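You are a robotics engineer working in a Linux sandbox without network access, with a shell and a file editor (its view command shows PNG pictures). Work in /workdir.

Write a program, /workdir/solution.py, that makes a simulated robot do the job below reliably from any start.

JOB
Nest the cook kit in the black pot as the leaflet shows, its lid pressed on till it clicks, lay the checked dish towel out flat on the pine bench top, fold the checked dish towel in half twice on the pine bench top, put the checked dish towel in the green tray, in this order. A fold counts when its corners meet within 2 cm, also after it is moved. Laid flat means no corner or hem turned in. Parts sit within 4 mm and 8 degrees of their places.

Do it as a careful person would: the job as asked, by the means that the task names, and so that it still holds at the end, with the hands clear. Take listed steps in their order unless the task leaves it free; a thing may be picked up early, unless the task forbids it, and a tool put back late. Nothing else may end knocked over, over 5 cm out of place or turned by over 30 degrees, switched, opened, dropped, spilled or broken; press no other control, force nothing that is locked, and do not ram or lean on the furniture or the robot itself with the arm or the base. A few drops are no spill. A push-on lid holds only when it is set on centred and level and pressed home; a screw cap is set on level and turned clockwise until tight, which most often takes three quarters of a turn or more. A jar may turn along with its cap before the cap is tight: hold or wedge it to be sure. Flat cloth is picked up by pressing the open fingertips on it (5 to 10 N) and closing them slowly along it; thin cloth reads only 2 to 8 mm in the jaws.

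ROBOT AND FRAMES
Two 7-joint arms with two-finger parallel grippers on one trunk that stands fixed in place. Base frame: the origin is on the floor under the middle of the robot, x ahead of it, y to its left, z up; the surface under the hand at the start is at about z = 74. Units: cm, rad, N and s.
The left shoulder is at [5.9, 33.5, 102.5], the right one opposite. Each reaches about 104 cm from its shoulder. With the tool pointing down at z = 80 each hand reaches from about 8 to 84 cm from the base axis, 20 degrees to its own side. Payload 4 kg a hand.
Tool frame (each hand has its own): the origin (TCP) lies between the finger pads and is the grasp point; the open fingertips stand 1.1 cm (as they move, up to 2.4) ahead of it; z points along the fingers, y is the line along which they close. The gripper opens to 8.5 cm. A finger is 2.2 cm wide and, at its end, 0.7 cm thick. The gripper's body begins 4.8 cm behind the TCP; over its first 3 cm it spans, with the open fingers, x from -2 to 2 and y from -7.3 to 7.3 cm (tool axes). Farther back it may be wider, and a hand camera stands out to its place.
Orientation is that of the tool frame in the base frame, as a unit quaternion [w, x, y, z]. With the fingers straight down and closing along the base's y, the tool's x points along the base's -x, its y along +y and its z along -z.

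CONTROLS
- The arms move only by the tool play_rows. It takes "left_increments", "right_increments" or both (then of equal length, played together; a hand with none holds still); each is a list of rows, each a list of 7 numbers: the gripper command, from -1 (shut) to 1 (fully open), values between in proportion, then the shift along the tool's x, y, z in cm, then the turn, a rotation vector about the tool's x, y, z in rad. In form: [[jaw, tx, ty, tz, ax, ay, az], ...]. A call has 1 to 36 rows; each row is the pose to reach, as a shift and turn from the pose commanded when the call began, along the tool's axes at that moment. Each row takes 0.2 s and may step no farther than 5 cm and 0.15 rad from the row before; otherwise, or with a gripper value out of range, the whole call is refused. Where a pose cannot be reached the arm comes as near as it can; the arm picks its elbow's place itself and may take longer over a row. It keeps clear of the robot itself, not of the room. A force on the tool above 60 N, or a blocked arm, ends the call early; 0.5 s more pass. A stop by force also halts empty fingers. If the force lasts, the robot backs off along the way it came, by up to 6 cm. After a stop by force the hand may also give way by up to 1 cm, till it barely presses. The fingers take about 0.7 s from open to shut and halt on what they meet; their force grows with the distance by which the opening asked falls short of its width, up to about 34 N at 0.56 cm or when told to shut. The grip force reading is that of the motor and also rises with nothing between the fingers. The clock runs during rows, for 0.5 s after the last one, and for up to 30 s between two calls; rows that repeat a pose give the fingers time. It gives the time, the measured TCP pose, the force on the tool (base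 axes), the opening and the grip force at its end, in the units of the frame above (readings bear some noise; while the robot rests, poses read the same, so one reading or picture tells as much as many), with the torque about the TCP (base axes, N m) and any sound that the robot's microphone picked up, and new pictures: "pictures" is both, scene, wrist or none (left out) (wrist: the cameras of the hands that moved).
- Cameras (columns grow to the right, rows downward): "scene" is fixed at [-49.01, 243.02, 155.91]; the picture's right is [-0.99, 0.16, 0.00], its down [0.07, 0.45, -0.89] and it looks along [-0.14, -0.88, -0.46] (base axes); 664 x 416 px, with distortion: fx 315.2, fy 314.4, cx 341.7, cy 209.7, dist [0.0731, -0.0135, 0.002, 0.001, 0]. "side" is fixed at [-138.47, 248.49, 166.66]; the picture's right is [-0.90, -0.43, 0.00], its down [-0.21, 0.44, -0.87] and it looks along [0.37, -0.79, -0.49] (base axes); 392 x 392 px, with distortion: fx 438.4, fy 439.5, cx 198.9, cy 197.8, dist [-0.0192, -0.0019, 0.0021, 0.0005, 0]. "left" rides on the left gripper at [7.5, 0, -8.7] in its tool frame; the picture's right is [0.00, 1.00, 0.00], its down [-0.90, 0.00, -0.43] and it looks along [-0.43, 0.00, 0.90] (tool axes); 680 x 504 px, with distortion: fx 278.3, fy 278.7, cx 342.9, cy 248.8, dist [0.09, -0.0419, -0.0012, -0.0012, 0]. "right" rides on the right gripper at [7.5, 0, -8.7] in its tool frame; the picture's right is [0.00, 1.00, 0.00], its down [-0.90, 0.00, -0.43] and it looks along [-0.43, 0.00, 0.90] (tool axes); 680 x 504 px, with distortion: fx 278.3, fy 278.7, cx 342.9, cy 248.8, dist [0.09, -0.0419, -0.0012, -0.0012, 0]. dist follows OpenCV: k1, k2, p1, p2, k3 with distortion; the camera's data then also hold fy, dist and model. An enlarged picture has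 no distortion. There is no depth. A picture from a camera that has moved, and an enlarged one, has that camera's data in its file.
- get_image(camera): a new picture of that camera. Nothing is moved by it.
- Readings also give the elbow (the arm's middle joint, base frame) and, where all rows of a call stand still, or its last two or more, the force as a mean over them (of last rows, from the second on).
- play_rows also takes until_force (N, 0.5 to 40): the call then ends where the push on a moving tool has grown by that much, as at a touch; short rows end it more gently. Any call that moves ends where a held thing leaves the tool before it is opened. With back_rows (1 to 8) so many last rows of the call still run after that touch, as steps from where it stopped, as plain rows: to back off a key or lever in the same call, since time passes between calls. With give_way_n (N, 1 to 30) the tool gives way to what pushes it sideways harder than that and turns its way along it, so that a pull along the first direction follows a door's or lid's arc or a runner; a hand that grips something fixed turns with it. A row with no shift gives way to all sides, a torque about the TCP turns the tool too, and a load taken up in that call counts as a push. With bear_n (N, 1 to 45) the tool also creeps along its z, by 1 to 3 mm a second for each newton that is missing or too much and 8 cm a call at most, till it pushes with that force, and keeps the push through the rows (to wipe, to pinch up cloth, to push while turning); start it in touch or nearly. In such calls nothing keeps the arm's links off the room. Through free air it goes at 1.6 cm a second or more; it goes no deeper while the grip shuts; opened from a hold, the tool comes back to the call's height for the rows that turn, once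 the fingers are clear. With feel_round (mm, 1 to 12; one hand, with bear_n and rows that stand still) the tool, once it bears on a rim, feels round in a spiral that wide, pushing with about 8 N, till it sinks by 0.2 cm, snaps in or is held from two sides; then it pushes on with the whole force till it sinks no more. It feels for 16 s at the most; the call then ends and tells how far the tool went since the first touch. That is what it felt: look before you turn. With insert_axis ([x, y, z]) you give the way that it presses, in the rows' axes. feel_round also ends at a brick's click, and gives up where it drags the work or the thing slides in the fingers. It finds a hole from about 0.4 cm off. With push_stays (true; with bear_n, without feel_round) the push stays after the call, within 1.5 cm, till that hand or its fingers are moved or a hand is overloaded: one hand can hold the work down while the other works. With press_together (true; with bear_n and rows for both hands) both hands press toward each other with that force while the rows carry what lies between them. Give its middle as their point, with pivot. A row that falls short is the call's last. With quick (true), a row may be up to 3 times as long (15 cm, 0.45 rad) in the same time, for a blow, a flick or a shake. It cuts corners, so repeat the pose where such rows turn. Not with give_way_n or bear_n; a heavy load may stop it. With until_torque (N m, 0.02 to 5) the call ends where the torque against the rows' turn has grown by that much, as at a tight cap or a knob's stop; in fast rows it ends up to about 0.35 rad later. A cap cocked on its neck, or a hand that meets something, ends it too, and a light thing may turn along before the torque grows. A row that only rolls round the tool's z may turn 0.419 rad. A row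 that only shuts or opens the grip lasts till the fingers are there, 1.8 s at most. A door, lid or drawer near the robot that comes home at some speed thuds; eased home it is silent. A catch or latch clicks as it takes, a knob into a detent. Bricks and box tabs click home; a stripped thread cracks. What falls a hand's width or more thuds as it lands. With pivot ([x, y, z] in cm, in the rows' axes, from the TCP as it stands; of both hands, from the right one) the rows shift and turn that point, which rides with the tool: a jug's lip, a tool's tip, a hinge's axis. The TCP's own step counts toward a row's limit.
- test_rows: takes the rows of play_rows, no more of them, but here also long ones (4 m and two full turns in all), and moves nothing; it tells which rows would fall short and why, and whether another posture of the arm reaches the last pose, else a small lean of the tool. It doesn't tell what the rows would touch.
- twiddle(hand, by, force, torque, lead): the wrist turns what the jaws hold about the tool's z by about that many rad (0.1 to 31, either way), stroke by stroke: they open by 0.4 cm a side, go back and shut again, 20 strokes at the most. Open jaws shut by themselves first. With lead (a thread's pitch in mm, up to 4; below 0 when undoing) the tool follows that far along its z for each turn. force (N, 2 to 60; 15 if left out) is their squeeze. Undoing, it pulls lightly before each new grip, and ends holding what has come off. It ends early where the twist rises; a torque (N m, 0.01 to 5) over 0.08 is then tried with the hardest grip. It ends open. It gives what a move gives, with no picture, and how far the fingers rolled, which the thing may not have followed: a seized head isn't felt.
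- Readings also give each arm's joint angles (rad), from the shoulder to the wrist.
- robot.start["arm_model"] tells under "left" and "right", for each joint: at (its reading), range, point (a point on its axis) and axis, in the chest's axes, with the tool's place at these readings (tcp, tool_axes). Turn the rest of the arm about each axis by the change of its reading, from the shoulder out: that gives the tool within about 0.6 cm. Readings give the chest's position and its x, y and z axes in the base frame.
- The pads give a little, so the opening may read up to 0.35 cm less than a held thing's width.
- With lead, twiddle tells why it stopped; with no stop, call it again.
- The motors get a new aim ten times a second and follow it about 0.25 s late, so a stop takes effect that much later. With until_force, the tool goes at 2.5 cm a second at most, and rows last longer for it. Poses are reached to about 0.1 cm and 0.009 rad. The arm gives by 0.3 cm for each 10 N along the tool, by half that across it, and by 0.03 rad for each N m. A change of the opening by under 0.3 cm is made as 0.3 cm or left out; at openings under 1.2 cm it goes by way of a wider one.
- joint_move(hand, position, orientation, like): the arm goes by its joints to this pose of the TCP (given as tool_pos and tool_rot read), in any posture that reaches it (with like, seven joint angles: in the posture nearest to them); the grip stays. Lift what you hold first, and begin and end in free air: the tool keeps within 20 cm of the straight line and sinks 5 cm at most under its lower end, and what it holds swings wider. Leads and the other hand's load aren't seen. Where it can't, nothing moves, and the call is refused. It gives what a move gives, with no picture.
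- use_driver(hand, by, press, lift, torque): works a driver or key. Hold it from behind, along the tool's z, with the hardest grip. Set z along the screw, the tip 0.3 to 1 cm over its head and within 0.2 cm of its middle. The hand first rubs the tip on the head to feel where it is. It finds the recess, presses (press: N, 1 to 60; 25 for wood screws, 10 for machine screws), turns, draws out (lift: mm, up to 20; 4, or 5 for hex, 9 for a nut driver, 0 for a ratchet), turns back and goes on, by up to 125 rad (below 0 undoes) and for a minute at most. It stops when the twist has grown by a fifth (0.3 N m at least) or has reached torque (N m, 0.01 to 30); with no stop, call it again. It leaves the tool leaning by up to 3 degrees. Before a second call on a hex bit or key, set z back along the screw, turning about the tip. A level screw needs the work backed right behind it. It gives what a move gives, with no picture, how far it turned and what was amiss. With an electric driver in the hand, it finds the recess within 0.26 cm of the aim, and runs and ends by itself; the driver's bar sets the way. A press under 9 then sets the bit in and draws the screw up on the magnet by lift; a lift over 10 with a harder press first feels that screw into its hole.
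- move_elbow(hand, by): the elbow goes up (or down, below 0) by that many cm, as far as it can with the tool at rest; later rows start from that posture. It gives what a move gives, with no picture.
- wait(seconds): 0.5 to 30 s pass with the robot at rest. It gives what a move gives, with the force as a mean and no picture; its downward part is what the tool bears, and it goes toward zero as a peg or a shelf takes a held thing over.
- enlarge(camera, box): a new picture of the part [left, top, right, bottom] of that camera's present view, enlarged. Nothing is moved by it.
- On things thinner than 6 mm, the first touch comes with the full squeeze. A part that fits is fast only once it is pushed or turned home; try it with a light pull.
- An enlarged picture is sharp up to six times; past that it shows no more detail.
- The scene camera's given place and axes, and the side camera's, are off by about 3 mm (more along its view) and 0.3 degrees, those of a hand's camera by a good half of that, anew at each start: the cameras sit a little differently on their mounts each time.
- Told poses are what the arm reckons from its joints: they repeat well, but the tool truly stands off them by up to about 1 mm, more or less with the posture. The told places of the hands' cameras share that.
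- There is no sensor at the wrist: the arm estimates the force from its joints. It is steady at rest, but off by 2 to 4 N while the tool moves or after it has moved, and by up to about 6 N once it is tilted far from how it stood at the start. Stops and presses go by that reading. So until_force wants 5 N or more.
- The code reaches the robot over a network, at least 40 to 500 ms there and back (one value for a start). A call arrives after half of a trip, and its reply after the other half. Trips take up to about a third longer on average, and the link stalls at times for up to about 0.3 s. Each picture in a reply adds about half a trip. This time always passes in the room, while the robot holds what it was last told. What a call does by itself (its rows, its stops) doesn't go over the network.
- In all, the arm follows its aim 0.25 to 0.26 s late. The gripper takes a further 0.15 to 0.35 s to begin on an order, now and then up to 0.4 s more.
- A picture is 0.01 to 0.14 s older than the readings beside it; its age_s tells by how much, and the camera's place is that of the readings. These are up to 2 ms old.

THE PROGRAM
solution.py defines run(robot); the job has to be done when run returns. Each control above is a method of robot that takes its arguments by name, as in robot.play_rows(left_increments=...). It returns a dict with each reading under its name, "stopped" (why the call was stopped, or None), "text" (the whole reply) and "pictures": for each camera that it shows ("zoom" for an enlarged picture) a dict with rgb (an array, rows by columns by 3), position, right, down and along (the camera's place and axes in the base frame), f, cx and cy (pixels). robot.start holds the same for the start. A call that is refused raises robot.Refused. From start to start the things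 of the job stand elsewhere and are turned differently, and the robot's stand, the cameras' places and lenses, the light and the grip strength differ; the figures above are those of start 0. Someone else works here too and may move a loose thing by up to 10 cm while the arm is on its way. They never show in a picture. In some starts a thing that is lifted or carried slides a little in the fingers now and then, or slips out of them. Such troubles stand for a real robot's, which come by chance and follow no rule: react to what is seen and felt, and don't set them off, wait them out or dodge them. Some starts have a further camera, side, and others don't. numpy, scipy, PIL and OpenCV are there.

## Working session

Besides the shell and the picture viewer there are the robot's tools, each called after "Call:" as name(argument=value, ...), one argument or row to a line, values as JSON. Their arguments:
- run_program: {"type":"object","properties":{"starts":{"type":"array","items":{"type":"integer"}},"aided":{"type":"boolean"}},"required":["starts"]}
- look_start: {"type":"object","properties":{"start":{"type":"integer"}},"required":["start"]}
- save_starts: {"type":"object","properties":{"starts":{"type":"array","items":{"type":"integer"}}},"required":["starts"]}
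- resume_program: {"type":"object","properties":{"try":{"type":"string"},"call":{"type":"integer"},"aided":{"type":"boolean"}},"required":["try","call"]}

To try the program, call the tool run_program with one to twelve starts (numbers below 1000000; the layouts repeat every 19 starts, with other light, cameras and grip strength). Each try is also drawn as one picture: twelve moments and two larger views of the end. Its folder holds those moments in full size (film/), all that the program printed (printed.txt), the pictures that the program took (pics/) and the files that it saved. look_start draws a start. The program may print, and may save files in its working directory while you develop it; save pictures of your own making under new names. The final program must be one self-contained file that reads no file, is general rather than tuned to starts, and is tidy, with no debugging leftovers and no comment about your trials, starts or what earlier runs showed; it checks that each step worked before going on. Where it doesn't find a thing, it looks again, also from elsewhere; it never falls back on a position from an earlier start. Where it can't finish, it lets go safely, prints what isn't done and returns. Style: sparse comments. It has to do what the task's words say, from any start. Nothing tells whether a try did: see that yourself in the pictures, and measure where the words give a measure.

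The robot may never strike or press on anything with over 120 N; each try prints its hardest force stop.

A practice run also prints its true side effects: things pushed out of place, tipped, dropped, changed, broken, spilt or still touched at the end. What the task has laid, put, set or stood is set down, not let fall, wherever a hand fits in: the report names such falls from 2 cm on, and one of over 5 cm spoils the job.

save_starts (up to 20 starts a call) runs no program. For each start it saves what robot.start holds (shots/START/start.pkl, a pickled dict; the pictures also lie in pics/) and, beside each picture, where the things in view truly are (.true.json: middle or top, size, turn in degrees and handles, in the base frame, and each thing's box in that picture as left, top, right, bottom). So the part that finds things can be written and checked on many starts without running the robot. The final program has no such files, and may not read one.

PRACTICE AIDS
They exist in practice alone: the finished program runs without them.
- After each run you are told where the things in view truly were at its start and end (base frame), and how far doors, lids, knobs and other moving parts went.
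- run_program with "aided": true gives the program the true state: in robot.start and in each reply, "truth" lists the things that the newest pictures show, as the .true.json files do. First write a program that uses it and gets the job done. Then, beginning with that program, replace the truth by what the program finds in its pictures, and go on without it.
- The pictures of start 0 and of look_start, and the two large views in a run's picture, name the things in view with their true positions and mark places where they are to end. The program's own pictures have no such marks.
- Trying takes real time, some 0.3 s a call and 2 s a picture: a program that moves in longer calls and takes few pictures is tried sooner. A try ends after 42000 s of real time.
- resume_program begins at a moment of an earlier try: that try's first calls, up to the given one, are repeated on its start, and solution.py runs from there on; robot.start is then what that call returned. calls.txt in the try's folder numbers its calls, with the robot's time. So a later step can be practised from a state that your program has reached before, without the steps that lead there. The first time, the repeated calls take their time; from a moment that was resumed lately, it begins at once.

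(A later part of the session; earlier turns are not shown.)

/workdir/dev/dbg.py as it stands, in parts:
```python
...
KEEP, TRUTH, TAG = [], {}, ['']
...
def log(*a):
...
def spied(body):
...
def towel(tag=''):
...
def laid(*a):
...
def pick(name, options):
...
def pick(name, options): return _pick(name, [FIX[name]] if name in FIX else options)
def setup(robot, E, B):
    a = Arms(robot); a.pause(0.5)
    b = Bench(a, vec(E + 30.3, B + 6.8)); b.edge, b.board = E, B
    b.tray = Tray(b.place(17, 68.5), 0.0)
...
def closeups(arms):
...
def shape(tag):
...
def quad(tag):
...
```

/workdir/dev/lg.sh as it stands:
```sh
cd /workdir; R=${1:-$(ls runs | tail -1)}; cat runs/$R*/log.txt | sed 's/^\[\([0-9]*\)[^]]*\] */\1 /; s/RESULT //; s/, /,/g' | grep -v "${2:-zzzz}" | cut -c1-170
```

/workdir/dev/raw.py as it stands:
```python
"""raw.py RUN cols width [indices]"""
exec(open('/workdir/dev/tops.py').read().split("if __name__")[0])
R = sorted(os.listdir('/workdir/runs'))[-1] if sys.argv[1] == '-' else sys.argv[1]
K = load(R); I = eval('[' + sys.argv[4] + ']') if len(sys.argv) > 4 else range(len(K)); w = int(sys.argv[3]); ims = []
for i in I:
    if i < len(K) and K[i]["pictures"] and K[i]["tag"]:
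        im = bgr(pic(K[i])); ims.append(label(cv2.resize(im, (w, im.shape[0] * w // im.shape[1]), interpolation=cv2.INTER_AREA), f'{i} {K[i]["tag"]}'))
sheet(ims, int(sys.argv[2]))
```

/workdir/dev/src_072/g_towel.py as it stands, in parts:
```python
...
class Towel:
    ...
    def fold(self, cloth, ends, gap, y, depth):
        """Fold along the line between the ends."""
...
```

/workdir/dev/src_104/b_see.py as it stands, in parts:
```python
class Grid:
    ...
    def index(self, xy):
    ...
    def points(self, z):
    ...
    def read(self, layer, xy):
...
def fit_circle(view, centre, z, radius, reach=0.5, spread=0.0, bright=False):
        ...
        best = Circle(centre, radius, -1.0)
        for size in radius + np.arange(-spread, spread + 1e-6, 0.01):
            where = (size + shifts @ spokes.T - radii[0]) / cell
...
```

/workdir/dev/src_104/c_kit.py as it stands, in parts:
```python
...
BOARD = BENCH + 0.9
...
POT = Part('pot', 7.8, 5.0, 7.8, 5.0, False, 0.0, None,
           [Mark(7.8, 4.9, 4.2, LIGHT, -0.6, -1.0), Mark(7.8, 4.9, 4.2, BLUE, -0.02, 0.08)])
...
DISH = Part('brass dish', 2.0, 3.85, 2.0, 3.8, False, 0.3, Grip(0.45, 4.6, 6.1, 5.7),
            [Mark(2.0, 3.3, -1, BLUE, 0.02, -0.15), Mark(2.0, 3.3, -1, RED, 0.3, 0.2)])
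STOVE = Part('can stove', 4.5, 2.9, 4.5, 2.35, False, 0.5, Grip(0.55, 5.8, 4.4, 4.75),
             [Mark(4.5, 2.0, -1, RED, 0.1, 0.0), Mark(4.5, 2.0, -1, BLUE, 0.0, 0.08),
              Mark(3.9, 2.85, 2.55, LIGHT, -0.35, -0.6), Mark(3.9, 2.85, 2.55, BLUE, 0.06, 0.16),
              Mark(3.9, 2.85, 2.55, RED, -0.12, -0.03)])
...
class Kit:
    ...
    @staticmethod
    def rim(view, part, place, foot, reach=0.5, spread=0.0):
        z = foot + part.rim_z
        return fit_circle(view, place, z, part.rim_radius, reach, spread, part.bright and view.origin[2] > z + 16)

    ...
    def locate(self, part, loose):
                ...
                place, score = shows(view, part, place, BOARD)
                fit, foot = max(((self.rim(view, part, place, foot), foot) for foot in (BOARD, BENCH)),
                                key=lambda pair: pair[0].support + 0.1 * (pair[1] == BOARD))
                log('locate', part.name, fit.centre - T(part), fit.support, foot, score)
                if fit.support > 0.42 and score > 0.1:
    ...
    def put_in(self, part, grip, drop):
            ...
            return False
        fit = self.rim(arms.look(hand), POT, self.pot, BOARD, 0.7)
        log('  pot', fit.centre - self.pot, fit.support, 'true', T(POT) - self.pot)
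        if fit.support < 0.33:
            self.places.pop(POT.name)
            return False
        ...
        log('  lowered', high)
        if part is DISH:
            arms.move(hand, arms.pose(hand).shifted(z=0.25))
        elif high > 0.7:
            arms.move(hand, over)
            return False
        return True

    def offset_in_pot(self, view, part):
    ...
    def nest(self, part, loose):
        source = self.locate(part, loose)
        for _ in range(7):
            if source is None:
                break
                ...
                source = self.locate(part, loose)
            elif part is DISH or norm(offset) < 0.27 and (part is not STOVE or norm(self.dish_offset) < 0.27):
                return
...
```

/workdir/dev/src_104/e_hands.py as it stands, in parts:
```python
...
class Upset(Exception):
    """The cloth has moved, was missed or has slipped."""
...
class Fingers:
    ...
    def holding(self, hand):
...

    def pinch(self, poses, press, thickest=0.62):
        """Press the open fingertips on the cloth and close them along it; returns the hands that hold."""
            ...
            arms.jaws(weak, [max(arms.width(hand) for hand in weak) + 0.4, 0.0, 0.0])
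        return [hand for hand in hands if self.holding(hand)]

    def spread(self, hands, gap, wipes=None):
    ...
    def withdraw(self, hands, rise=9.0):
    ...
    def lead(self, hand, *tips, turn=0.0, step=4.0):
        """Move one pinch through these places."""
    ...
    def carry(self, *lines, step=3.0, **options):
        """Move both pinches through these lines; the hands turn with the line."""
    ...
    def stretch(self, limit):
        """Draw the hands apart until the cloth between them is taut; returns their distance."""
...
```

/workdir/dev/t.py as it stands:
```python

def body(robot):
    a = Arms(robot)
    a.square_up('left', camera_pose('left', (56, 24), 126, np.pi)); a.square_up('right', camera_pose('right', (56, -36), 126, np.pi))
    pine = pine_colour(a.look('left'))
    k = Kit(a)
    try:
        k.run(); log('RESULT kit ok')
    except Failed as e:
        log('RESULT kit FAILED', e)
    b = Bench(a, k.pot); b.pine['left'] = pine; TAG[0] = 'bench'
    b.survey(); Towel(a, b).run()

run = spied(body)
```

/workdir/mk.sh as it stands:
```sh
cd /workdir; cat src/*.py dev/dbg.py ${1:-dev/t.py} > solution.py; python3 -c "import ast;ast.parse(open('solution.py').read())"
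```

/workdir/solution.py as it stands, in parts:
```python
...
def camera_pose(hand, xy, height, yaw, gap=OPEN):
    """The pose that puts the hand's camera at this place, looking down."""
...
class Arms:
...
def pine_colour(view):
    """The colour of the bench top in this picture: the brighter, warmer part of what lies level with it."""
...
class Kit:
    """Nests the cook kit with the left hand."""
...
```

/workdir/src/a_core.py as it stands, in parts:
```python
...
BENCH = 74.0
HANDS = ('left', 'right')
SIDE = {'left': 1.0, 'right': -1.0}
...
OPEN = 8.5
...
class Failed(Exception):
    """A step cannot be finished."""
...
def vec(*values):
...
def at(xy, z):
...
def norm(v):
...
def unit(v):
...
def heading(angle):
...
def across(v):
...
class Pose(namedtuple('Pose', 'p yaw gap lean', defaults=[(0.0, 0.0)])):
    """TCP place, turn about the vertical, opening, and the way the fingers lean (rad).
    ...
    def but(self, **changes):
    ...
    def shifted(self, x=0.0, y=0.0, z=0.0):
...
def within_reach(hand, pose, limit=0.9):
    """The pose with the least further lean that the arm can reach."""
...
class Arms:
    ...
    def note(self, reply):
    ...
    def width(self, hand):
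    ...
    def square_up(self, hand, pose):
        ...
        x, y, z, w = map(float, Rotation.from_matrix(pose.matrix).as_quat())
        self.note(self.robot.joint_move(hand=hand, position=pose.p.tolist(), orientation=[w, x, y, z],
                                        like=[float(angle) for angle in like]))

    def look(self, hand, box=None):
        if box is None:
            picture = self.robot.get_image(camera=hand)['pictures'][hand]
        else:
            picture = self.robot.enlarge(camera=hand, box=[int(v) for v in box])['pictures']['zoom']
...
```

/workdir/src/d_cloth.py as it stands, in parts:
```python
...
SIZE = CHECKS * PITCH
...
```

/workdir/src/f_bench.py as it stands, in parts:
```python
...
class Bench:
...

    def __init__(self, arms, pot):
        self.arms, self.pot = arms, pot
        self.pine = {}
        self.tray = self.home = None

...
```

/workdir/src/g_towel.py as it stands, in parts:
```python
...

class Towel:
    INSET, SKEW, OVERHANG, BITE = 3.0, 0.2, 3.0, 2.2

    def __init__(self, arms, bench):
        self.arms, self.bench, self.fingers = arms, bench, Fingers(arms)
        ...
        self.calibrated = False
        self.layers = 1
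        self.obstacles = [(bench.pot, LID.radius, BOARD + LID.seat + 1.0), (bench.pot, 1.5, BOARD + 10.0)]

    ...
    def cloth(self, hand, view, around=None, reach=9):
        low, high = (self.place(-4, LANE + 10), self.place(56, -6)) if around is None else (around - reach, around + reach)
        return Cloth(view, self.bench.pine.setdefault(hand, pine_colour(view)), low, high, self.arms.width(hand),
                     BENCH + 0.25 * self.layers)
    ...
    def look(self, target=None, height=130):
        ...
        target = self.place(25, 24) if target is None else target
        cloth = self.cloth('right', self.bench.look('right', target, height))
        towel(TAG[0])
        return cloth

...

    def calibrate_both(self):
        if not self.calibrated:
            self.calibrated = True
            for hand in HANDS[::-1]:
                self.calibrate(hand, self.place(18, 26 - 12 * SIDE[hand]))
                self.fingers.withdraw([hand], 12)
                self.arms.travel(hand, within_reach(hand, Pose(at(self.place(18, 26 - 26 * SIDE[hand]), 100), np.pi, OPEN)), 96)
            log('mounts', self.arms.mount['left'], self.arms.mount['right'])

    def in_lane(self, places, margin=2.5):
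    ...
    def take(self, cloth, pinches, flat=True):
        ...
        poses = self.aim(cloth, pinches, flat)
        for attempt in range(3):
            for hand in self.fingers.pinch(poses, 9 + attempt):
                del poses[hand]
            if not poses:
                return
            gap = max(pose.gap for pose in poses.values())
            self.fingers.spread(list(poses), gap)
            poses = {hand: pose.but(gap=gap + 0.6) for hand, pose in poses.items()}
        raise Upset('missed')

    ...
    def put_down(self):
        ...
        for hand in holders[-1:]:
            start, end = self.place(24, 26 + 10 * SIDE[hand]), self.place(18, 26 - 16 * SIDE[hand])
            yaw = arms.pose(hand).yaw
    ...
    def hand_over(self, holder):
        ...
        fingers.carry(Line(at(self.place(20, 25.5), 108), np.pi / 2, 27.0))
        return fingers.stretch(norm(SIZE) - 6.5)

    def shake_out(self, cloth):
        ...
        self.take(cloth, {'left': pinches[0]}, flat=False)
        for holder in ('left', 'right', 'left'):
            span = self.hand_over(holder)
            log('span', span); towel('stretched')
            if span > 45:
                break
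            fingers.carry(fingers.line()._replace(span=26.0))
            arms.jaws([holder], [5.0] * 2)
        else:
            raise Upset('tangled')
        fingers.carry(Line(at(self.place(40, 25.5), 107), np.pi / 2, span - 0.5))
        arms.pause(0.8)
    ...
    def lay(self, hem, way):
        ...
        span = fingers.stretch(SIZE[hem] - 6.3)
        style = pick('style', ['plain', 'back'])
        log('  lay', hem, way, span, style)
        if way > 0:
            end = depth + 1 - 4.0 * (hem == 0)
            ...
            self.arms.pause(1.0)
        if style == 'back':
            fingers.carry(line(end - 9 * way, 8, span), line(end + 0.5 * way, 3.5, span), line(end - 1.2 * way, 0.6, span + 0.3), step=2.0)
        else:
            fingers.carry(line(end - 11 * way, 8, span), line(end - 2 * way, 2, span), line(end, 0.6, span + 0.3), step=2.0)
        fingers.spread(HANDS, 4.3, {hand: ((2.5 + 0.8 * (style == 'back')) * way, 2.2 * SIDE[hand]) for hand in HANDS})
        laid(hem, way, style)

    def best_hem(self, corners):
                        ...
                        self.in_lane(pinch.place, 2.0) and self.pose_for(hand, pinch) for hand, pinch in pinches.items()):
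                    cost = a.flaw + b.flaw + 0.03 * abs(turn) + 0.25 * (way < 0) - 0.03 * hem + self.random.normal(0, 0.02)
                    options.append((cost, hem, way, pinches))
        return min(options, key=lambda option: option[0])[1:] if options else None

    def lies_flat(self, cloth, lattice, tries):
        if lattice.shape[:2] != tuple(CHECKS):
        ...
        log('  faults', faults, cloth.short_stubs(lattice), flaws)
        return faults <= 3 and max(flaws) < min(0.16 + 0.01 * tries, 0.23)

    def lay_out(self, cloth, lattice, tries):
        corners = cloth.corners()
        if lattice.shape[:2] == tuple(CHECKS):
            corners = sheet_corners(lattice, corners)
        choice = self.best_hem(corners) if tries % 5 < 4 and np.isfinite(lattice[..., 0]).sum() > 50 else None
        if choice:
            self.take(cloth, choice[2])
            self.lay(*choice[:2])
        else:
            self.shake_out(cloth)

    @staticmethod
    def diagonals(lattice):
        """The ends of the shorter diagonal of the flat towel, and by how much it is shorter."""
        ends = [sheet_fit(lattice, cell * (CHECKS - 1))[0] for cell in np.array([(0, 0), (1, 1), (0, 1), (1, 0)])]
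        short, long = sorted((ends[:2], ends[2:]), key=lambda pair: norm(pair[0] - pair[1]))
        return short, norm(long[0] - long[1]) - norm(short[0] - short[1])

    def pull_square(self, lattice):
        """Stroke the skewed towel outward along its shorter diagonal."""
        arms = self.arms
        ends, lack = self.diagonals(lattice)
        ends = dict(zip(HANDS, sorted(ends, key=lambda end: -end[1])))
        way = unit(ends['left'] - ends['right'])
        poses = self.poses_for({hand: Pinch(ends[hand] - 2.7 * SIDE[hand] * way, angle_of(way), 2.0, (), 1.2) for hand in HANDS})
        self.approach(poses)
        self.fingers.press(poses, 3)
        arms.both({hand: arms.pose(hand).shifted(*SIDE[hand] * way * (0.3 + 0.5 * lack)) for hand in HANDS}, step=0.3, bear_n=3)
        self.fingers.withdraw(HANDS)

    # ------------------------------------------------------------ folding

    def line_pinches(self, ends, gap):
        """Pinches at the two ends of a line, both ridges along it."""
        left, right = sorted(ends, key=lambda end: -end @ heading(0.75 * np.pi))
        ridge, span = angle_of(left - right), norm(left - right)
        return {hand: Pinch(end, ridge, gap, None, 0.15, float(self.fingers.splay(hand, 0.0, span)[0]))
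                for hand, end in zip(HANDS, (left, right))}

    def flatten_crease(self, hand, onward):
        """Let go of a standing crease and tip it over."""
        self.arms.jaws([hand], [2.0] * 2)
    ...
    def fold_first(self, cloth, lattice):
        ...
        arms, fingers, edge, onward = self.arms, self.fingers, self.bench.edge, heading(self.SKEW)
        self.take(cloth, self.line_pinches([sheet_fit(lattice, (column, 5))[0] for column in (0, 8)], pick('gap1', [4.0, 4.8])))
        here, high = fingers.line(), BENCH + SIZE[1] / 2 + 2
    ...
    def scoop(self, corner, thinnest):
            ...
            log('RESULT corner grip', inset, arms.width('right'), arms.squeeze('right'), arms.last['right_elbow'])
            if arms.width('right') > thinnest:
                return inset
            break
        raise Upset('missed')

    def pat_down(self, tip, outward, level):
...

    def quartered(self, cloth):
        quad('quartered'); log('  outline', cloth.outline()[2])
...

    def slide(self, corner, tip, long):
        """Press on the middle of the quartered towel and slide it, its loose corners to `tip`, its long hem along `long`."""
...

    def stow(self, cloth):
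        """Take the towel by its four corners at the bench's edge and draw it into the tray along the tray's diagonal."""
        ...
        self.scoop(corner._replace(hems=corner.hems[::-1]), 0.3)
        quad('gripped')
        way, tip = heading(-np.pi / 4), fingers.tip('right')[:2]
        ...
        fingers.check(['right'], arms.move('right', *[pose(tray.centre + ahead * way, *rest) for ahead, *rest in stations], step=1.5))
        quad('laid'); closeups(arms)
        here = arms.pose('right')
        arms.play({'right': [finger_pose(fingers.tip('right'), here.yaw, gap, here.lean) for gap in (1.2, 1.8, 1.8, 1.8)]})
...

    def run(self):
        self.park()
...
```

```bash
cd /workdir; cp -r src dev/src_109; python3 - <<'EOF'
import re
def sub(path, old, new, n=1):
    s = open(path).read(); assert s.count(old) >= 1, (path, old); assert n != 1 or s.count(old) == 1, (path, old, s.count(old))
    open(path, 'w').write(s.replace(old, new))
b, c, e, f, g, a = ['src/%s.py' % n for n in ('b_see', 'c_kit', 'e_hands', 'f_bench', 'g_towel', 'a_core')]
sub(b, "np.arange(-spread, spread + 1e-6, 0.01)", "np.arange(-spread, spread + 1e-6, 0.01)")
# ---- kit
sub(c, """    def rim(view, part, place, foot, reach=0.5, spread=0.0):
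        z = foot + part.rim_z
""", """    def rim(view, part, place, foot, reach=0.5, spread=None):
        z = foot + part.rim_z
        spread = 0.12 * (part is STOVE) if spread is None else spread
""")
sub(c, """                fit, foot = max(((self.rim(view, part, place, foot), foot) for foot in (BOARD, BENCH)),
                                key=lambda pair: pair[0].support + 0.1 * (pair[1] == BOARD))
""", """                foot = max((BOARD, BENCH), key=lambda z: self.rim(view, part, place, z, spread=0.0).support + 0.1 * (z == BOARD))
                fit = self.rim(view, part, place, foot)
""")
sub(c, "fit = self.rim(arms.look(hand), POT, self.pot, BOARD, 0.7)", "fit = self.rim(arms.look(hand), POT, self.pot, BOARD, 1.6)")
sub(c, "        if fit.support < 0.33:\n            self.places.pop", "        if fit.support < 0.36 or norm(fit.centre - self.pot) > 0.4:\n            self.places.pop")
sub(c, """        if part is DISH:
            arms.move(hand, arms.pose(hand).shifted(z=0.25))
        elif high > 0.7:
            arms.move(hand, over)
            return False
        return True
""", """        # The fingers cannot follow the dish to the pot's floor, and let it glide down the rest.
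        if high > (2.9 if part is DISH else 0.7):
            arms.move(hand, over)
            return False
        if part is DISH:
            arms.move(hand, arms.pose(hand).shifted(z=0.25))
        return True
""")
sub(c, """        for _ in range(7):
            if source is None:""", """        for tolerance in np.linspace(0.27, 0.38, 8):
            if source is None:""")
sub(c, "elif part is DISH or norm(offset) < 0.27 and (part is not STOVE or norm(self.dish_offset) < 0.27):", "elif part is DISH or max(norm(offset), norm(self.dish_offset) * (part is STOVE)) < tolerance:")
# ---- hands
sub(e, '''    def pinch(self, poses, press, thickest=0.62):''', '''    def pinch(self, poses, press, thinnest=0.165, thickest=0.62):''')
sub(e, "        return [hand for hand in hands if self.holding(hand)]\n", "        return [hand for hand in hands if self.holding(hand) and arms.width(hand) > thinnest]\n")
# ---- core
sub(a, """        self.note(self.robot.joint_move(hand=hand, position=pose.p.tolist(), orientation=[w, x, y, z],
                                        like=[float(angle) for angle in like]))
""", """        try:
            self.note(self.robot.joint_move(hand=hand, position=pose.p.tolist(), orientation=[w, x, y, z],
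                                            like=[float(angle) for angle in like]))
        except self.robot.Refused:
            log('square_up refused')
            self.move(hand, pose.but(gap=self.gap[hand]))
""")
# ---- towel
sub(g, "        self.layers = 1\n        self.obstacles", "        self.layers, self.loose = 1, None\n        self.lays, self.hems_laid, self.pulls = 0, [], 0\n        self.obstacles")
sub(g, """        cloth = self.cloth('right', self.bench.look('right', target, height))
        towel(TAG[0])
""", """        cloth = self.cloth('right', self.bench.look('right', target, height))
        towel(TAG[0])
""")
sub(g, """    def calibrate_both(self):
        if not self.calibrated:
            self.calibrated = True
            for hand in HANDS[::-1]:
                self.calibrate(hand, self.place(18, 26 - 12 * SIDE[hand]))
                self.fingers.withdraw([hand], 12)
                self.arms.travel(hand, within_reach(hand, Pose(at(self.place(18, 26 - 26 * SIDE[hand]), 100), np.pi, OPEN)), 96)
            log('mounts', self.arms.mount['left'], self.arms.mount['right'])
""", """    def get_ready(self, hand):
        \"\"\"Bring a free hand to its side of the lane, with the arm in its plain posture.\"\"\"
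        pose = within_reach(hand, Pose(at(self.place(18, 26 - 26 * SIDE[hand]), 100), np.pi, OPEN))
        self.arms.travel(hand, pose, 96)
        self.arms.square_up(hand, pose)

    def prepare_fold(self):
        for hand in HANDS[::-1]:
            if not self.calibrated:
                self.calibrate(hand, self.place(18, 26 - 12 * SIDE[hand]))
                self.fingers.withdraw([hand], 12)
            self.get_ready(hand)
        self.calibrated = True
        log('mounts', self.arms.mount['left'], self.arms.mount['right'])
""")
sub(g, """        for attempt in range(3):
            for hand in self.fingers.pinch(poses, 9 + attempt):
                del poses[hand]
            if not poses:
                return
            gap = max(pose.gap for pose in poses.values())
            self.fingers.spread(list(poses), gap)
            poses = {hand: pose.but(gap=gap + 0.6) for hand, pose in poses.items()}
""", """        inward = {hand: 0.6 * heading(pinch.ridge) * (pinch.stations is not None) for hand, pinch in pinches.items()}
        for attempt in range(3):
            for hand in self.fingers.pinch(poses, 9 + attempt):
                del poses[hand]
            if not poses:
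                return
            gap = max(pose.gap for pose in poses.values())
            self.fingers.spread(list(poses), gap)
            poses = {hand: pose.shifted(*inward[hand]).but(gap=gap + 0.6) for hand, pose in poses.items()}
""")
sub(g, "start, end = self.place(24, 26 + 10 * SIDE[hand]), self.place(18, 26 - 16 * SIDE[hand])", "start, end = self.place(28, 24 + 10 * SIDE[hand]), self.place(20, 24 - 10 * SIDE[hand])")
sub(g, """        for holder in ('left', 'right', 'left'):
            span = self.hand_over(holder)
            log('span', span); towel('stretched')
            if span > 45:
                break
            fingers.carry(fingers.line()._replace(span=26.0))
            arms.jaws([holder], [5.0] * 2)
        else:
            raise Upset('tangled')
""", """        span = self.hand_over('left')
        for freed, holder in (HANDS, HANDS[::-1]):
            if span < 45:
                fingers.carry(fingers.line()._replace(span=26.0))
                arms.jaws([freed], [5.0] * 2)
                span = self.hand_over(holder)
        if span < 45:
            self.lay(1, 1)
            return
""")
sub(g, """        return fingers.stretch(norm(SIZE) - 6.5)
""", """        span = fingers.stretch(norm(SIZE) - 6.5)
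        log('span', span)
        return span
""")
sub(g, """        style = pick('style', ['plain', 'back'])
        log('  lay', hem, way, span, style)
""", """        log('  lay', hem, way, span)
""")
sub(g, """        if style == 'back':
            fingers.carry(line(end - 9 * way, 8, span), line(end + 0.5 * way, 3.5, span), line(end - 1.2 * way, 0.6, span + 0.3), step=2.0)
        else:
            fingers.carry(line(end - 11 * way, 8, span), line(end - 2 * way, 2, span), line(end, 0.6, span + 0.3), step=2.0)
        fingers.spread(HANDS, 4.3, {hand: ((2.5 + 0.8 * (style == 'back')) * way, 2.2 * SIDE[hand]) for hand in HANDS})
        laid(hem, way, style)
""", """        fingers.carry(line(end - 9 * way, 8, span), line(end + 0.5 * way, 3.5, span), line(end - 1.2 * way, 0.6, span + 0.3), step=2.0)
        fingers.spread(HANDS, 4.3, {hand: (3.3 * way, 2.2 * SIDE[hand]) for hand in HANDS})
        self.hems_laid.append(hem)
        laid(hem, way)
""")
sub(g, """                    cost = a.flaw + b.flaw + 0.03 * abs(turn) + 0.25 * (way < 0) - 0.03 * hem + self.random.normal(0, 0.02)
""", """                    cost = a.flaw + b.flaw + 0.03 * abs(turn) + 0.25 * (way < 0) - 0.03 * hem + self.random.normal(0, 0.02)
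                    cost += 0.1 * (self.hems_laid[-2:] == [hem, hem] or self.hems_laid[1:][-1:] == [hem])
""")
sub(g, "def lies_flat(self, cloth, lattice, tries):", "def lies_flat(self, cloth, lattice):")
sub(g, "min(0.16 + 0.01 * tries, 0.23)", "min(0.16 + 0.01 * self.lays, 0.23)")
sub(g, """    def lay_out(self, cloth, lattice, tries):
        corners = cloth.corners()""", """    def lay_out(self, cloth, lattice):
        self.lays, self.pulls = self.lays + 1, 0
        corners = cloth.corners()""")
sub(g, "if tries % 5 < 4 and np.isfinite", "if len(self.hems_laid) < 5 and np.isfinite")
sub(g, "        else:\n            self.shake_out(cloth)\n", "        else:\n            self.hems_laid.clear()\n            self.shake_out(cloth)\n")
sub(g, "pick('gap1', [4.0, 4.8])", "4.8")
sub(g, """            if arms.width('right') > thinnest:
                return inset
            break
""", """            if arms.width('right') > thinnest:
                return inset
            arms.play({'right': [*closing[6::-1], *lifting[::-1], pose(bite, low)]})
            arms.move('right', pose(-1.2, low), pose(-1.5, 3), step=1.0)
""")
s = open(g).read()
i, j = s.index("    def quartered(self, cloth):"), s.index("    def slide(self, corner, tip, long):")
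s = s[:i] + '''    @staticmethod
    def loose_corner(cloth, toward):
        """The corner of the quartered towel where its four corners meet, which lies this way from its middle."""
        lattice = cloth.lattice()
        log('  loose', lattice.shape[:2], np.isfinite(lattice[..., 0]).sum())
        if min(lattice.shape[:2]) < 2:
            raise Upset('not quartered')
        _, *steps = sheet_fit(lattice, (np.array(lattice.shape[:2]) - 1) / 2)
        place, short, long = sheet_fit(lattice[::-int(np.sign(steps[0] @ toward)), ::-int(np.sign(steps[1] @ toward))], (0.5, 0.5))
        return Corner(place - short - long, (unit(short), unit(long)), 0.0)

    def corners_meet(self, cloth, tolerance):
        """Look closely at the loose corner for layers that stick out."""
        tip = self.loose_corner(cloth, self.loose).tip
        TAG[0] = 'stack'
        near = self.cloth('right', self.bench.look('right', tip - 3 * unit(self.loose), 96), tip - 5 * unit(self.loose), 12)
        corner = self.loose_corner(near, self.loose)
        log('RESULT fan', near.fan(corner), corner.tip - tip)
        quad('checked')
        return norm(np.maximum(near.fan(corner), 0)) < tolerance

    def quartered(self, cloth):
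        lattice = cloth.lattice()
        log('RESULT outline', cloth.outline()[2], lattice.shape[:2], np.isfinite(lattice[..., 0]).sum())
        return (lattice.shape[:2] == tuple(CHECKS // 2) and np.isnan(lattice[..., 0]).sum() < 4
                and abs(cloth.outline()[2] - SIZE / 2).max() < 2.2)

    # ------------------------------------------------------------ into the tray

''' + s[j:]
i, j = s.index("    def stow(self, cloth):"), s.index("        quad('gripped')")
s = s[:i] + '''    def stow(self, middle):
        """Take the towel by its four corners at the bench's edge and draw it into the tray along the tray's diagonal."""
        self.bench.bring_tray(min(LANE, self.bench.board + 39))
        TAG[0] = 'stow'
        arms, fingers, tray = self.arms, self.fingers, self.bench.tray
        self.get_ready('right')
        corner = self.loose_corner(self.look(middle, 112), self.loose)
        goal = vec(self.bench.edge - 2.7, self.left_limit - 12)
        for _ in range(3):
            self.slide(corner, goal, heading(self.SKEW / 2 - np.pi / 2))
            self.loose = vec(-1, 1)
            corner = self.loose_corner(self.look(goal + vec(10, -9), 108), self.loose)
            quad('slid')
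            log('  tip', corner.tip, goal, corner.hems[1])
            if abs(corner.tip[0] - goal[0]) < 0.6:
                break
        else:
            raise Upset('not at the edge')
        self.scoop(corner._replace(hems=corner.hems[::-1]), 0.37)
''' + s[j:]
s = s.replace("        quad('laid'); closeups(arms)\n", "        quad('laid')\n")
i = s.index("    def run(self):")
s = s[:i] + '''    def look_in_tray(self):
        """The cloth in and round the tray, and how far each of its points lies from the tray's middle lines."""
        TAG[0] = 'stowed'
        self.park()
        tray = self.bench.tray = self.bench.locate_tray(self.bench.tray.centre, 116)
        cloth = self.cloth('right', self.arms.look('right'), tray.centre, 24)
        quad('stowed')
        return cloth, abs((cloth.points - tray.centre) @ np.transpose([heading(tray.turn), across(heading(tray.turn))])).max(1)

    def lies_in_tray(self):
        cloth, distances = self.look_in_tray()
        if cloth.area < 100:
            return False
        log('RESULT in tray', distances.max(), cloth.outline()[2], cloth.area)
        self.loose = vec(1, -1)
        return (np.percentile(distances, 99) < TRAY_SIDE / 2 and abs(cloth.outline()[2] - SIZE / 2).max() < 3.5
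                and self.corners_meet(cloth, 1.9))

    def fetch(self):
        """Take whatever of the towel lies in the tray back to the lane."""
        cloth, distances = self.look_in_tray()
        inner = cloth.points[distances < TRAY_SIDE / 2 - 5]
        if len(inner) > 200:
            place = inner[np.linalg.norm(inner - inner.mean(0), axis=1).argmin()]
            self.take(cloth, {'right': Pinch(place, 0.0, 4.0, None)}, flat=False)
            self.fingers.lead('right', at(place, 105))
            self.put_down()

    # ------------------------------------------------------------ the whole job

    def flatten_and_fold(self):
        """Look at the towel and do what is next on the way to the second fold."""
        TAG[0] = 'state'
        cloth = self.look()
        lattice = cloth.lattice()
        log('  sees', lattice.shape[:2], np.isfinite(lattice[..., 0]).sum())
        if not self.lies_flat(cloth, lattice):
            self.lay_out(cloth, lattice)
        elif self.pulls < 2 and self.diagonals(lattice)[1] > 0.7:
            self.pulls += 1
            self.pull_square(lattice)
        else:
            shape('flat')
            self.prepare_fold()
            self.fold_first(cloth, lattice)
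            self.fold_second()

    def put_away(self):
        """Check the folded towel and lay it in the tray; if it is not neat, it counts as unfolded again."""
        TAG[0] = 'quartered'
        cloth = self.look(vec(self.bench.edge + 15, self.left_limit - 19), 112)
        self.layers, self.lays = 1, 0
        self.hems_laid.clear()
        if not self.quartered(cloth) or not self.corners_meet(cloth, 1.5):
            return False
        self.stow(cloth.outline()[0])
        return self.lies_in_tray()

    def run(self):
        self.park()
        while self.arms.last['time'] < PATIENCE:
            try:
                if self.layers == 4:
                    if self.put_away():
                        return
                else:
                    self.clear_lane()
                    self.flatten_and_fold()
            except Upset as upset:
                log('UPSET', upset)
                self.put_down()
        raise Failed('the towel is not folded and put in the tray')
'''
open(g, 'w').write(s)
EOF
grep -n "locate_tray" src/*.py; grep -n "layers" src/g_towel.py
```

```text
src/f_bench.py:70:    def locate_tray(self, guess):
src/f_bench.py:89:            self.tray = tray = self.locate_tray(self.tray.centre)
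src/g_towel.py:522:        tray = self.bench.tray = self.bench.locate_tray(self.bench.tray.centre, 116)
19:        self.layers, self.loose = 1, None
28:                     BENCH + 0.25 * self.layers)
329:        self.layers = 2
333:        """The corner that juts out, if the towel lies in two neat layers."""
349:        """Slip a finger under all layers of a jutting corner and grip them; returns how far from the near hem."""
434:        self.layers = 4
448:        """Look closely at the loose corner for layers that stick out."""
569:        self.layers, self.lays = 1, 0
580:                if self.layers == 4:
```

```bash
cd /workdir; python3 - <<'EOF'
def sub(path, old, new):
    s = open(path).read(); assert s.count(old) == 1, (path, old, s.count(old))
    open(path, 'w').write(s.replace(old, new))
g = 'src/g_towel.py'
sub(g, "        self.lays, self.hems_laid, self.pulls = 0, [], 0\n", "        self.lane_clear = False\n        self.lays, self.pulls, self.hems_tried = 0, 0, []\n")
sub(g, "        self.hems_laid.append(hem)\n", "")
sub(g, "cost += 0.1 * (self.hems_laid[-2:] == [hem, hem] or self.hems_laid[1:][-1:] == [hem])", "cost += 0.1 * (hem in self.hems_tried[-1:])")
sub(g, "len(self.hems_laid) < 5", "len(self.hems_tried) < 4")
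sub(g, "            self.take(cloth, choice[2])\n", "            self.hems_tried.append(choice[0])\n            self.take(cloth, choice[2])\n")
sub(g, "        else:\n            self.hems_laid.clear()\n", "        else:\n            self.hems_tried.clear()\n")
sub(g, "self.bench.locate_tray(self.bench.tray.centre, 116)", "self.bench.locate_tray(self.bench.tray.centre)")
sub(g, "        self.layers = 4\n", "        self.layers, self.loose = 4, vec(-1, -1)\n")
sub(g, """        self.layers, self.lays = 1, 0
        self.hems_laid.clear()
        if not self.quartered(cloth) or not self.corners_meet(cloth, 1.5):
            return False
        self.stow(cloth.outline()[0])
        return self.lies_in_tray()
""", """        if not self.quartered(cloth) or not self.corners_meet(cloth, 1.5):
            raise Upset('not quartered')
        self.stow(cloth.outline()[0])
        if not self.lies_in_tray():
            raise Upset('not in the tray')
""")
sub(g, '''"""Check the folded towel and lay it in the tray; if it is not neat, it counts as unfolded again."""''', '''"""Check the folded towel, lay it in the tray and check it there."""''')
sub(g, """                if self.layers == 4:
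                    if self.put_away():
                        return
                else:
                    self.clear_lane()
                    self.flatten_and_fold()
            except Upset as upset:
                log('UPSET', upset)
                self.put_down()
""", """                self.clear_lane()
                self.flatten_and_fold()
                if self.layers == 4:
                    self.put_away()
                    return
            except Upset as upset:
                log('UPSET', upset)
                self.put_down()
                self.layers = 1
""")
sub(g, """            self.prepare_fold()
            self.fold_first(cloth, lattice)
""", """            self.prepare_fold()
            self.fold_first(cloth, lattice)
""")
sub(g, "        self.layers = 2\n", "        self.layers, self.lays, self.hems_tried = 2, 0, []\n")
sub(g, """        self.bench.bring_tray(min(LANE, self.bench.board + 39))
""", """        self.lane_clear = False
        self.bench.bring_tray(min(LANE, self.bench.board + 39))
""")
sub(g, """    def flatten_and_fold(self):""", """    def clear_lane(self):
        if not self.lane_clear:
            if self.bench.tray:
                self.fetch()
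            self.bench.bring_tray(LANE)
            self.lane_clear = True

    def flatten_and_fold(self):""")
sub(g, "class Towel:\n", 'class Towel:\n    """Lays the towel flat in the lane between the kit board and the tray, folds it and puts it away."""\n\n')
sub(g, "INSET, SKEW, OVERHANG, BITE = 3.0, 0.2, 3.0, 2.2\n", "INSET, SKEW, OVERHANG, BITE = 3.0, 0.2, 3.0, 2.2\n    PATIENCE = 3600.0\n")
sub(g, "< PATIENCE", "< self.PATIENCE")
open('src/h_run.py', 'w').write('''

# ---------------------------------------------------------------- the job

def run(robot):
    arms = Arms(robot)
    for hand, lookout in zip(HANDS, ((56, 24), (56, -36))):
        arms.square_up(hand, camera_pose(hand, lookout, 126, np.pi))
    pine = pine_colour(arms.look('left'))
    kit = Kit(arms)
    try:
        kit.run()
        log('RESULT kit ok')
        TAG[0] = 'bench'
        bench = Bench(arms, kit.pot, pine)
        bench.survey()
    except Failed as failure:
        print(f'Not done: {failure}; the towel is not laid flat, folded or put in the tray.')
        return
    for step in (Towel(arms, bench).run, bench.return_tray):
        try:
            step()
        except Failed as failure:
            print(f'Not done: {failure}.')
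    arms.move('right', within_reach('right', arms.pose('right').shifted(z=10)))
    quad('final')
''')
sub('src/f_bench.py', """    def __init__(self, arms, pot):
        self.arms, self.pot = arms, pot
        self.pine = {}
        self.tray = self.home = None""", """    def __init__(self, arms, pot, left_pine):
        self.arms, self.pot = arms, pot
        self.pine = {'left': left_pine}
        self.edge = self.board = self.tray = self.home = None""")
sub('src/g_towel.py', "self.bench.pine.setdefault(hand, pine_colour(view))", "self.bench.pine[hand]")
open('dev/t.py', 'w').write('''
Towel.PATIENCE = 1500
run = spied(run)
''')
s = open('dev/dbg.py').read()
s = s.replace("b = Bench(a, vec(E + 30.3, B + 6.8)); b.edge, b.board = E, B", "b = Bench(a, vec(E + 30.3, B + 6.8), None); b.edge, b.board = E, B; b.pine = {}")
s += '''
def _guard(f):
    def g(*a, **k): return f(*a, **k) if TRUTH else None
    return g
towel, folds, laid, aimed, quad, shape, side = map(_guard, (towel, folds, laid, aimed, quad, shape, side))
'''
open('dev/dbg.py', 'w').write(s)
open('dev/strip.py', 'w').write('''import glob, re, ast, sys
src = ''.join(open(f).read() for f in sorted(glob.glob('/workdir/src/*.py')))
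dev = re.compile(r"\\s*(log|towel|folds|laid|aimed|quad|shape|side|closeups)\\(|\\s*TAG\\[0\\] =")
out = ''.join(l for l in src.splitlines(True) if not dev.match(l)).replace('except Upset as upset:', 'except Upset:')
ast.parse(out)
for w in ('TAG', 'TRUTH', 'log(', 'corners_now', 'pick(', 'FIX'):
    for l in out.splitlines():
        if re.search(r'(?<![\\w.])' + re.escape(w), l): print('LEFT:', l)
open(sys.argv[1] if len(sys.argv) > 1 else '/workdir/solution.py', 'w').write(out)
''')
EOF
grep -n "; " src/*.py | grep -v '"""' | grep -v "^[^:]*:[0-9]*: *#" ; python3 dev/strip.py /tmp/clean.py; python3 -m pyflakes /tmp/clean.py 2>&1 | head; grep -n "corners_now" src/*.py
```

```text
src/h_run.py:18:        print(f'Not done: {failure}; the towel is not laid flat, folded or put in the tray.')
python3.13: No module named pyflakes
src/g_towel.py:428:        log('RESULT aim', rest.tip, onward, 'true', corners_now()[np.argsort(corners_now()[:, 2])[:2], :2])
```

```bash
cd /workdir; sed -i "s/log('RESULT aim', rest.tip, onward, 'true'.*/log('RESULT aim', rest.tip, onward)/" src/g_towel.py; cat dev/t_v5.py; cat > dev/t_v6.py <<'EOF'

def body(robot):
    a, b, t = setup(robot, 22.05, 7.0) if False else setup(robot, *EB)
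    b.tray = Tray(TRAY0, 0.0); b.pine['left'] = None
    t.layers, t.loose, t.lane_clear = 4, vec(-1, -1), True
    t.put_away(); log('RESULT put away')
    t.layers = 1
    t.clear_lane(); t.look()
run = spied(body)
EOF
head -12 runs/108_start132/log.txt | cut -c1-200; grep -h "bench " runs/104_start132/log.txt
```

```text
def body(robot):
    a, b, t = setup(robot, 21.75, 11.64); fingers = t.fingers; self = t
    a.mount.update(left=vec(0.07,0.16,-0.22), right=vec(-0.14,-0.16,0))
    b.tray = Tray(vec(44.7, -53.7), 0.0); t.layers = 4
    TAG[0] = 'end'; cloth = t.look(vec(b.edge + 15, t.left_limit - 19), 112); quad('end')
    t.stow(cloth)
    TAG[0] = 'end'; b.look('right', b.tray.centre, 108); quad('stowed')
run = spied(body)
[4 576s p1] end towel 27,-23,0.2 28,-23,0.7 28,-23,1.4 27,-23,0.1 0.26 top 2.2 sides 0.2 0.9 0.7 1.4
[5 576s p1] RESULT end max 1.4 [[-0.3, -0.2, -0.4], [0.3, 0.2, 0.1], [0.3, 0.0, 0.8], [-0.3, 0.0, -0.5]] at [27.2, -23.1, 0.6] top 2.2
[5 576s p1]   loose [4.0, 5.0] 20
[14 596s p2]   loose [4.0, 5.0] 20
[15 596s p2] RESULT slid max 2.0 [[-0.0, 0.2, -0.6], [0.1, -0.3, 0.4], [-0.2, -0.2, 1.1], [0.2, 0.2, -0.8]] at [19.2, -8.2, -0.6] top 2.2
[15 596s p2]   tip [18.91, -8.42] [19.05, -8.0] [0.14, -0.99]
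[18 607s p2] RESULT corner grip 1.02 0.44 25.50 [11.6, 0.7, 127.0]
[19 607s p2] RESULT gripped max 0.5 [[-0.2, 0.1, 0.1], [0.1, -0.2, -0.1], [-0.2, 0.0, 0.2], [0.2, 0.0, -0.1]] at [19.4, -9.0, 2.7] top 2.9
[27 625s p3] RESULT laid max 0.6 [[0.0, -0.2, 0.2], [-0.1, 0.2, -0.2], [0.1, -0.0, 0.1], [-0.2, 0.1, -0.0]] at [54.4, -63.1, 4.0] top 4.2
[33 634s p4] RESULT stowed max 1.5 [[-0.2, -0.4, 0.2], [0.1, 0.2, -0.2], [0.7, -0.0, -0.4], [-0.5, 0.3, 0.5]] at [56.0, -64.6, 0.9] top 3.7
[130 216s p33] bench 21.75 11.64 1.02 0.32 pot says [21.9, 12.34]
```

```bash
cd /workdir; cat > dev/t_v6.py <<'EOF'

def body(robot):
    a, b, t = setup(robot, 21.75, 11.64)
    a.mount.update(left=vec(0.07,0.16,-0.22), right=vec(-0.14,-0.16,0))
    b.tray = Tray(vec(44.7, -53.7), 0.0); b.pine['left'] = None
    t.layers, t.loose, t.lane_clear = 4, vec(-1, -1), True
    try:
        t.put_away(); log('RESULT put away')
    except Upset as u:
        log('UPSET', u); t.put_down()
    t.layers = 1
    t.clear_lane(); TAG[0] = 'end'; t.look()
run = spied(body)
EOF
sh mk.sh dev/t_v6.py
```

```text
(no output)
```

Call:
resume_program(
  try="106_start132",
  call=287,
  aided=true,
)

```text
start 132: the program ran to its end; ended at 741 s after 87 calls; force stops 0; side effects: camp tray was pushed out of place; picture: runs/110_start132/film.png
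truly, at the start (base frame, cm): windscreen ring middle [53.1, 37.2, 77.7], turned -139.0 degrees; brass dish middle [30.1, 36.0, 75.9], turned 127.0 degrees; purple can stove middle [41.5, 34.5, 77.2], turned -90.0 degrees; orange flame cover middle [41.3, 17.5, 76.7], turned -90.0 degrees; white fuel measure middle [49.1, 27.2, 75.7], turned -150.0 degrees; billy lid middle [27.4, 17.7, 76.3], turned -96.0 degrees; checked dish towel middle [52.7, -5.8, 76.5], its own corners [[53.0, -19.5, 74.1], [48.2, -8.9, 74.1], [60.0, 5.4, 74.1], [53.4, -9.5, 79.6]], 17% lying open; pine bench top top [61.5, -10.5, 74.0], turned 90.0 degrees; camp tray top [42.2, -45.7, 74.4], turned -85.0 degrees; cook kit board middle [42.5, 26.0, 75.0], turned -90.0 degrees; black billy pot middle [52.3, 18.8, 78.8], turned -90.0 degrees
truly, at the end (base frame, cm): billy lid middle [52.3, 19.0, 83.4], turned -92.0 degrees; checked dish towel middle [42.6, -19.1, 75.9], its own corners [[44.9, -23.9, 74.1], [55.1, -15.5, 74.8], [49.6, -10.4, 74.1], [50.7, -21.9, 74.1]], 15% lying open; pine bench top top [61.5, -10.5, 74.0], turned 90.0 degrees; camp tray top [44.5, -56.8, 74.4], turned -90.0 degrees; cook kit board middle [42.5, 26.0, 75.0], turned -90.0 degrees; black billy pot middle [52.3, 19.0, 78.8], turned -90.0 degrees
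truly, parts that move: brown kit box right side turns from 90 (shut) to 0 (open) degrees: 0 at the start, 0 to 0 on the way, 0 at the end
```

```bash
cd /workdir; sh dev/lg.sh "" pick; python3 dev/raw.py - 4 400
```

```text
4 quartered towel 27,-23,0.2 28,-23,0.7 28,-23,1.4 27,-23,0.1 0.26 top 2.2 sides 0.2 0.9 0.7 1.4
4 outline [17.46,21.66] [4.0,5.0] 20
4 loose [4.0,5.0] 20
6 loose [4.0,3.0] 10
6 fan [0.35,0.3] [0.21,-0.0]
7 checked max 1.4 [[-0.3,-0.2,-0.4],[0.3,0.2,0.1],[0.3,0.0,0.8],[-0.3,0.0,-0.5]] at [27.2,-23.1,0.6] top 2.2
9 tray [44.6,-53.6] [28.8,28.8] 0.00 true [44.6,-53.5,74.4] -90.00
14 stow towel 27,-23,0.2 28,-23,0.7 28,-23,1.4 27,-23,0.1 0.26 top 2.2 sides 0.2 0.9 0.7 1.4
14 loose [4.0,5.0] 20
24 stow towel 19,-8,-1.1 19,-8,-0.1 19,-8,0.5 19,-8,-1.3 0.26 top 2.1 sides 0.3 1.1 0.7 1.9
24 loose [4.0,5.0] 20
25 slid max 1.9 [[0.0,0.3,-0.6],[0.1,-0.2,0.4],[-0.3,-0.2,1.0],[0.2,0.3,-0.8]] at [19.2,-8.0,-0.5] top 2.1
25 tip [19.04,-8.15] [19.05,-8.0] [0.11,-0.99]
28 corner grip 0.88 0.44 26.30 [19.6,-0.79,126.0]
29 gripped max 0.5 [[-0.2,0.2,0.2],[0.1,-0.2,-0.2],[-0.1,-0.1,0.2],[0.2,0.1,-0.2]] at [19.4,-8.8,2.8] top 2.9
37 laid max 0.5 [[0.1,-0.2,0.1],[-0.0,0.1,-0.2],[0.2,0.0,0.0],[-0.1,0.0,0.0]] at [54.4,-62.9,4.0] top 4.1
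43 tray [44.6,-53.5] [28.6,28.8] 0.00 true [44.6,-53.5,74.4] -90.00
45 stowed max 1.3 [[-0.1,-0.2,0.2],[0.0,0.2,-0.2],[0.5,-0.2,-0.4],[-0.5,0.2,0.3]] at [56.2,-64.2,0.9] top 3.1
45 in tray 13.00 [17.53,21.55] 305.28
45 loose [4.0,5.0] 19
47 loose [4.0,4.0] 11
47 fan [0.5,1.4] [0.15,-0.18]
48 checked max 1.3 [[-0.1,-0.2,0.2],[0.0,0.2,-0.2],[0.5,-0.2,-0.4],[-0.5,0.2,0.3]] at [56.2,-64.2,0.9] top 3.1
48 put away
51 tray [44.7,-53.6] [28.8,28.6] 0.00 true [44.6,-53.5,74.4] -90.00
53 stowed max 1.3 [[-0.1,-0.2,0.2],[0.0,0.2,-0.2],[0.5,-0.2,-0.4],[-0.5,0.2,0.3]] at [56.2,-64.2,0.9] top 3.1
61 pinched r 0.59/11
62 pinched r 0.27/26
76 tray [44.6,-53.46] [28.81,28.71] -0.63 true [44.6,-53.5,74.4] -90.00
79 rim 0.32 21.90
84 tray [44.5,-57.1] [29.4,28.6] 0.00 true [44.5,-56.8,74.4] -90.00
87 end towel 45,-24,0.1 55,-16,0.8 50,-10,0.1 51,-22,0.1 0.15 top 7.2 sides 6.1 13.2 7.5 11.6
```

View /workdir/v/o.png

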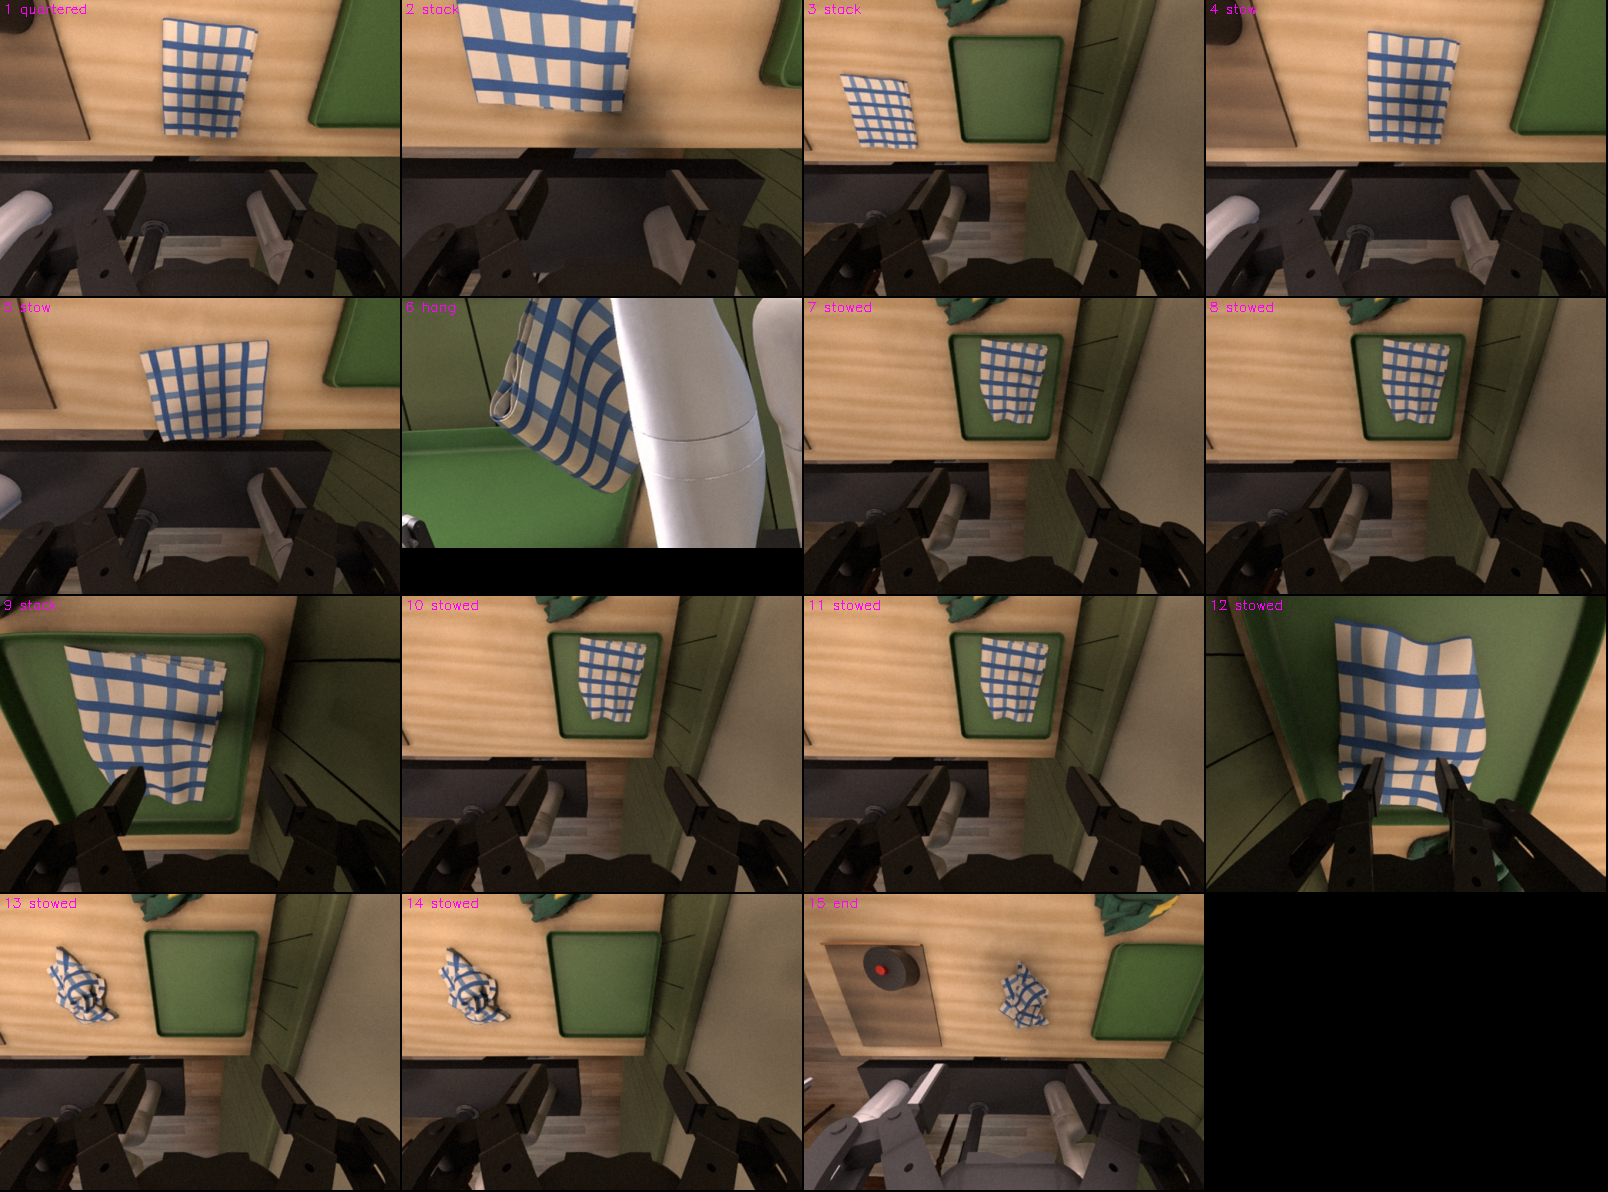

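```bash
cd /workdir; sed -i "s/Pinch(place, 0.0, 4.0, None)/Pinch(place, np.pi, 4.0, None)/" src/g_towel.py; sh mk.sh; cp -r src dev/src_111
```

```text
(no output)
```

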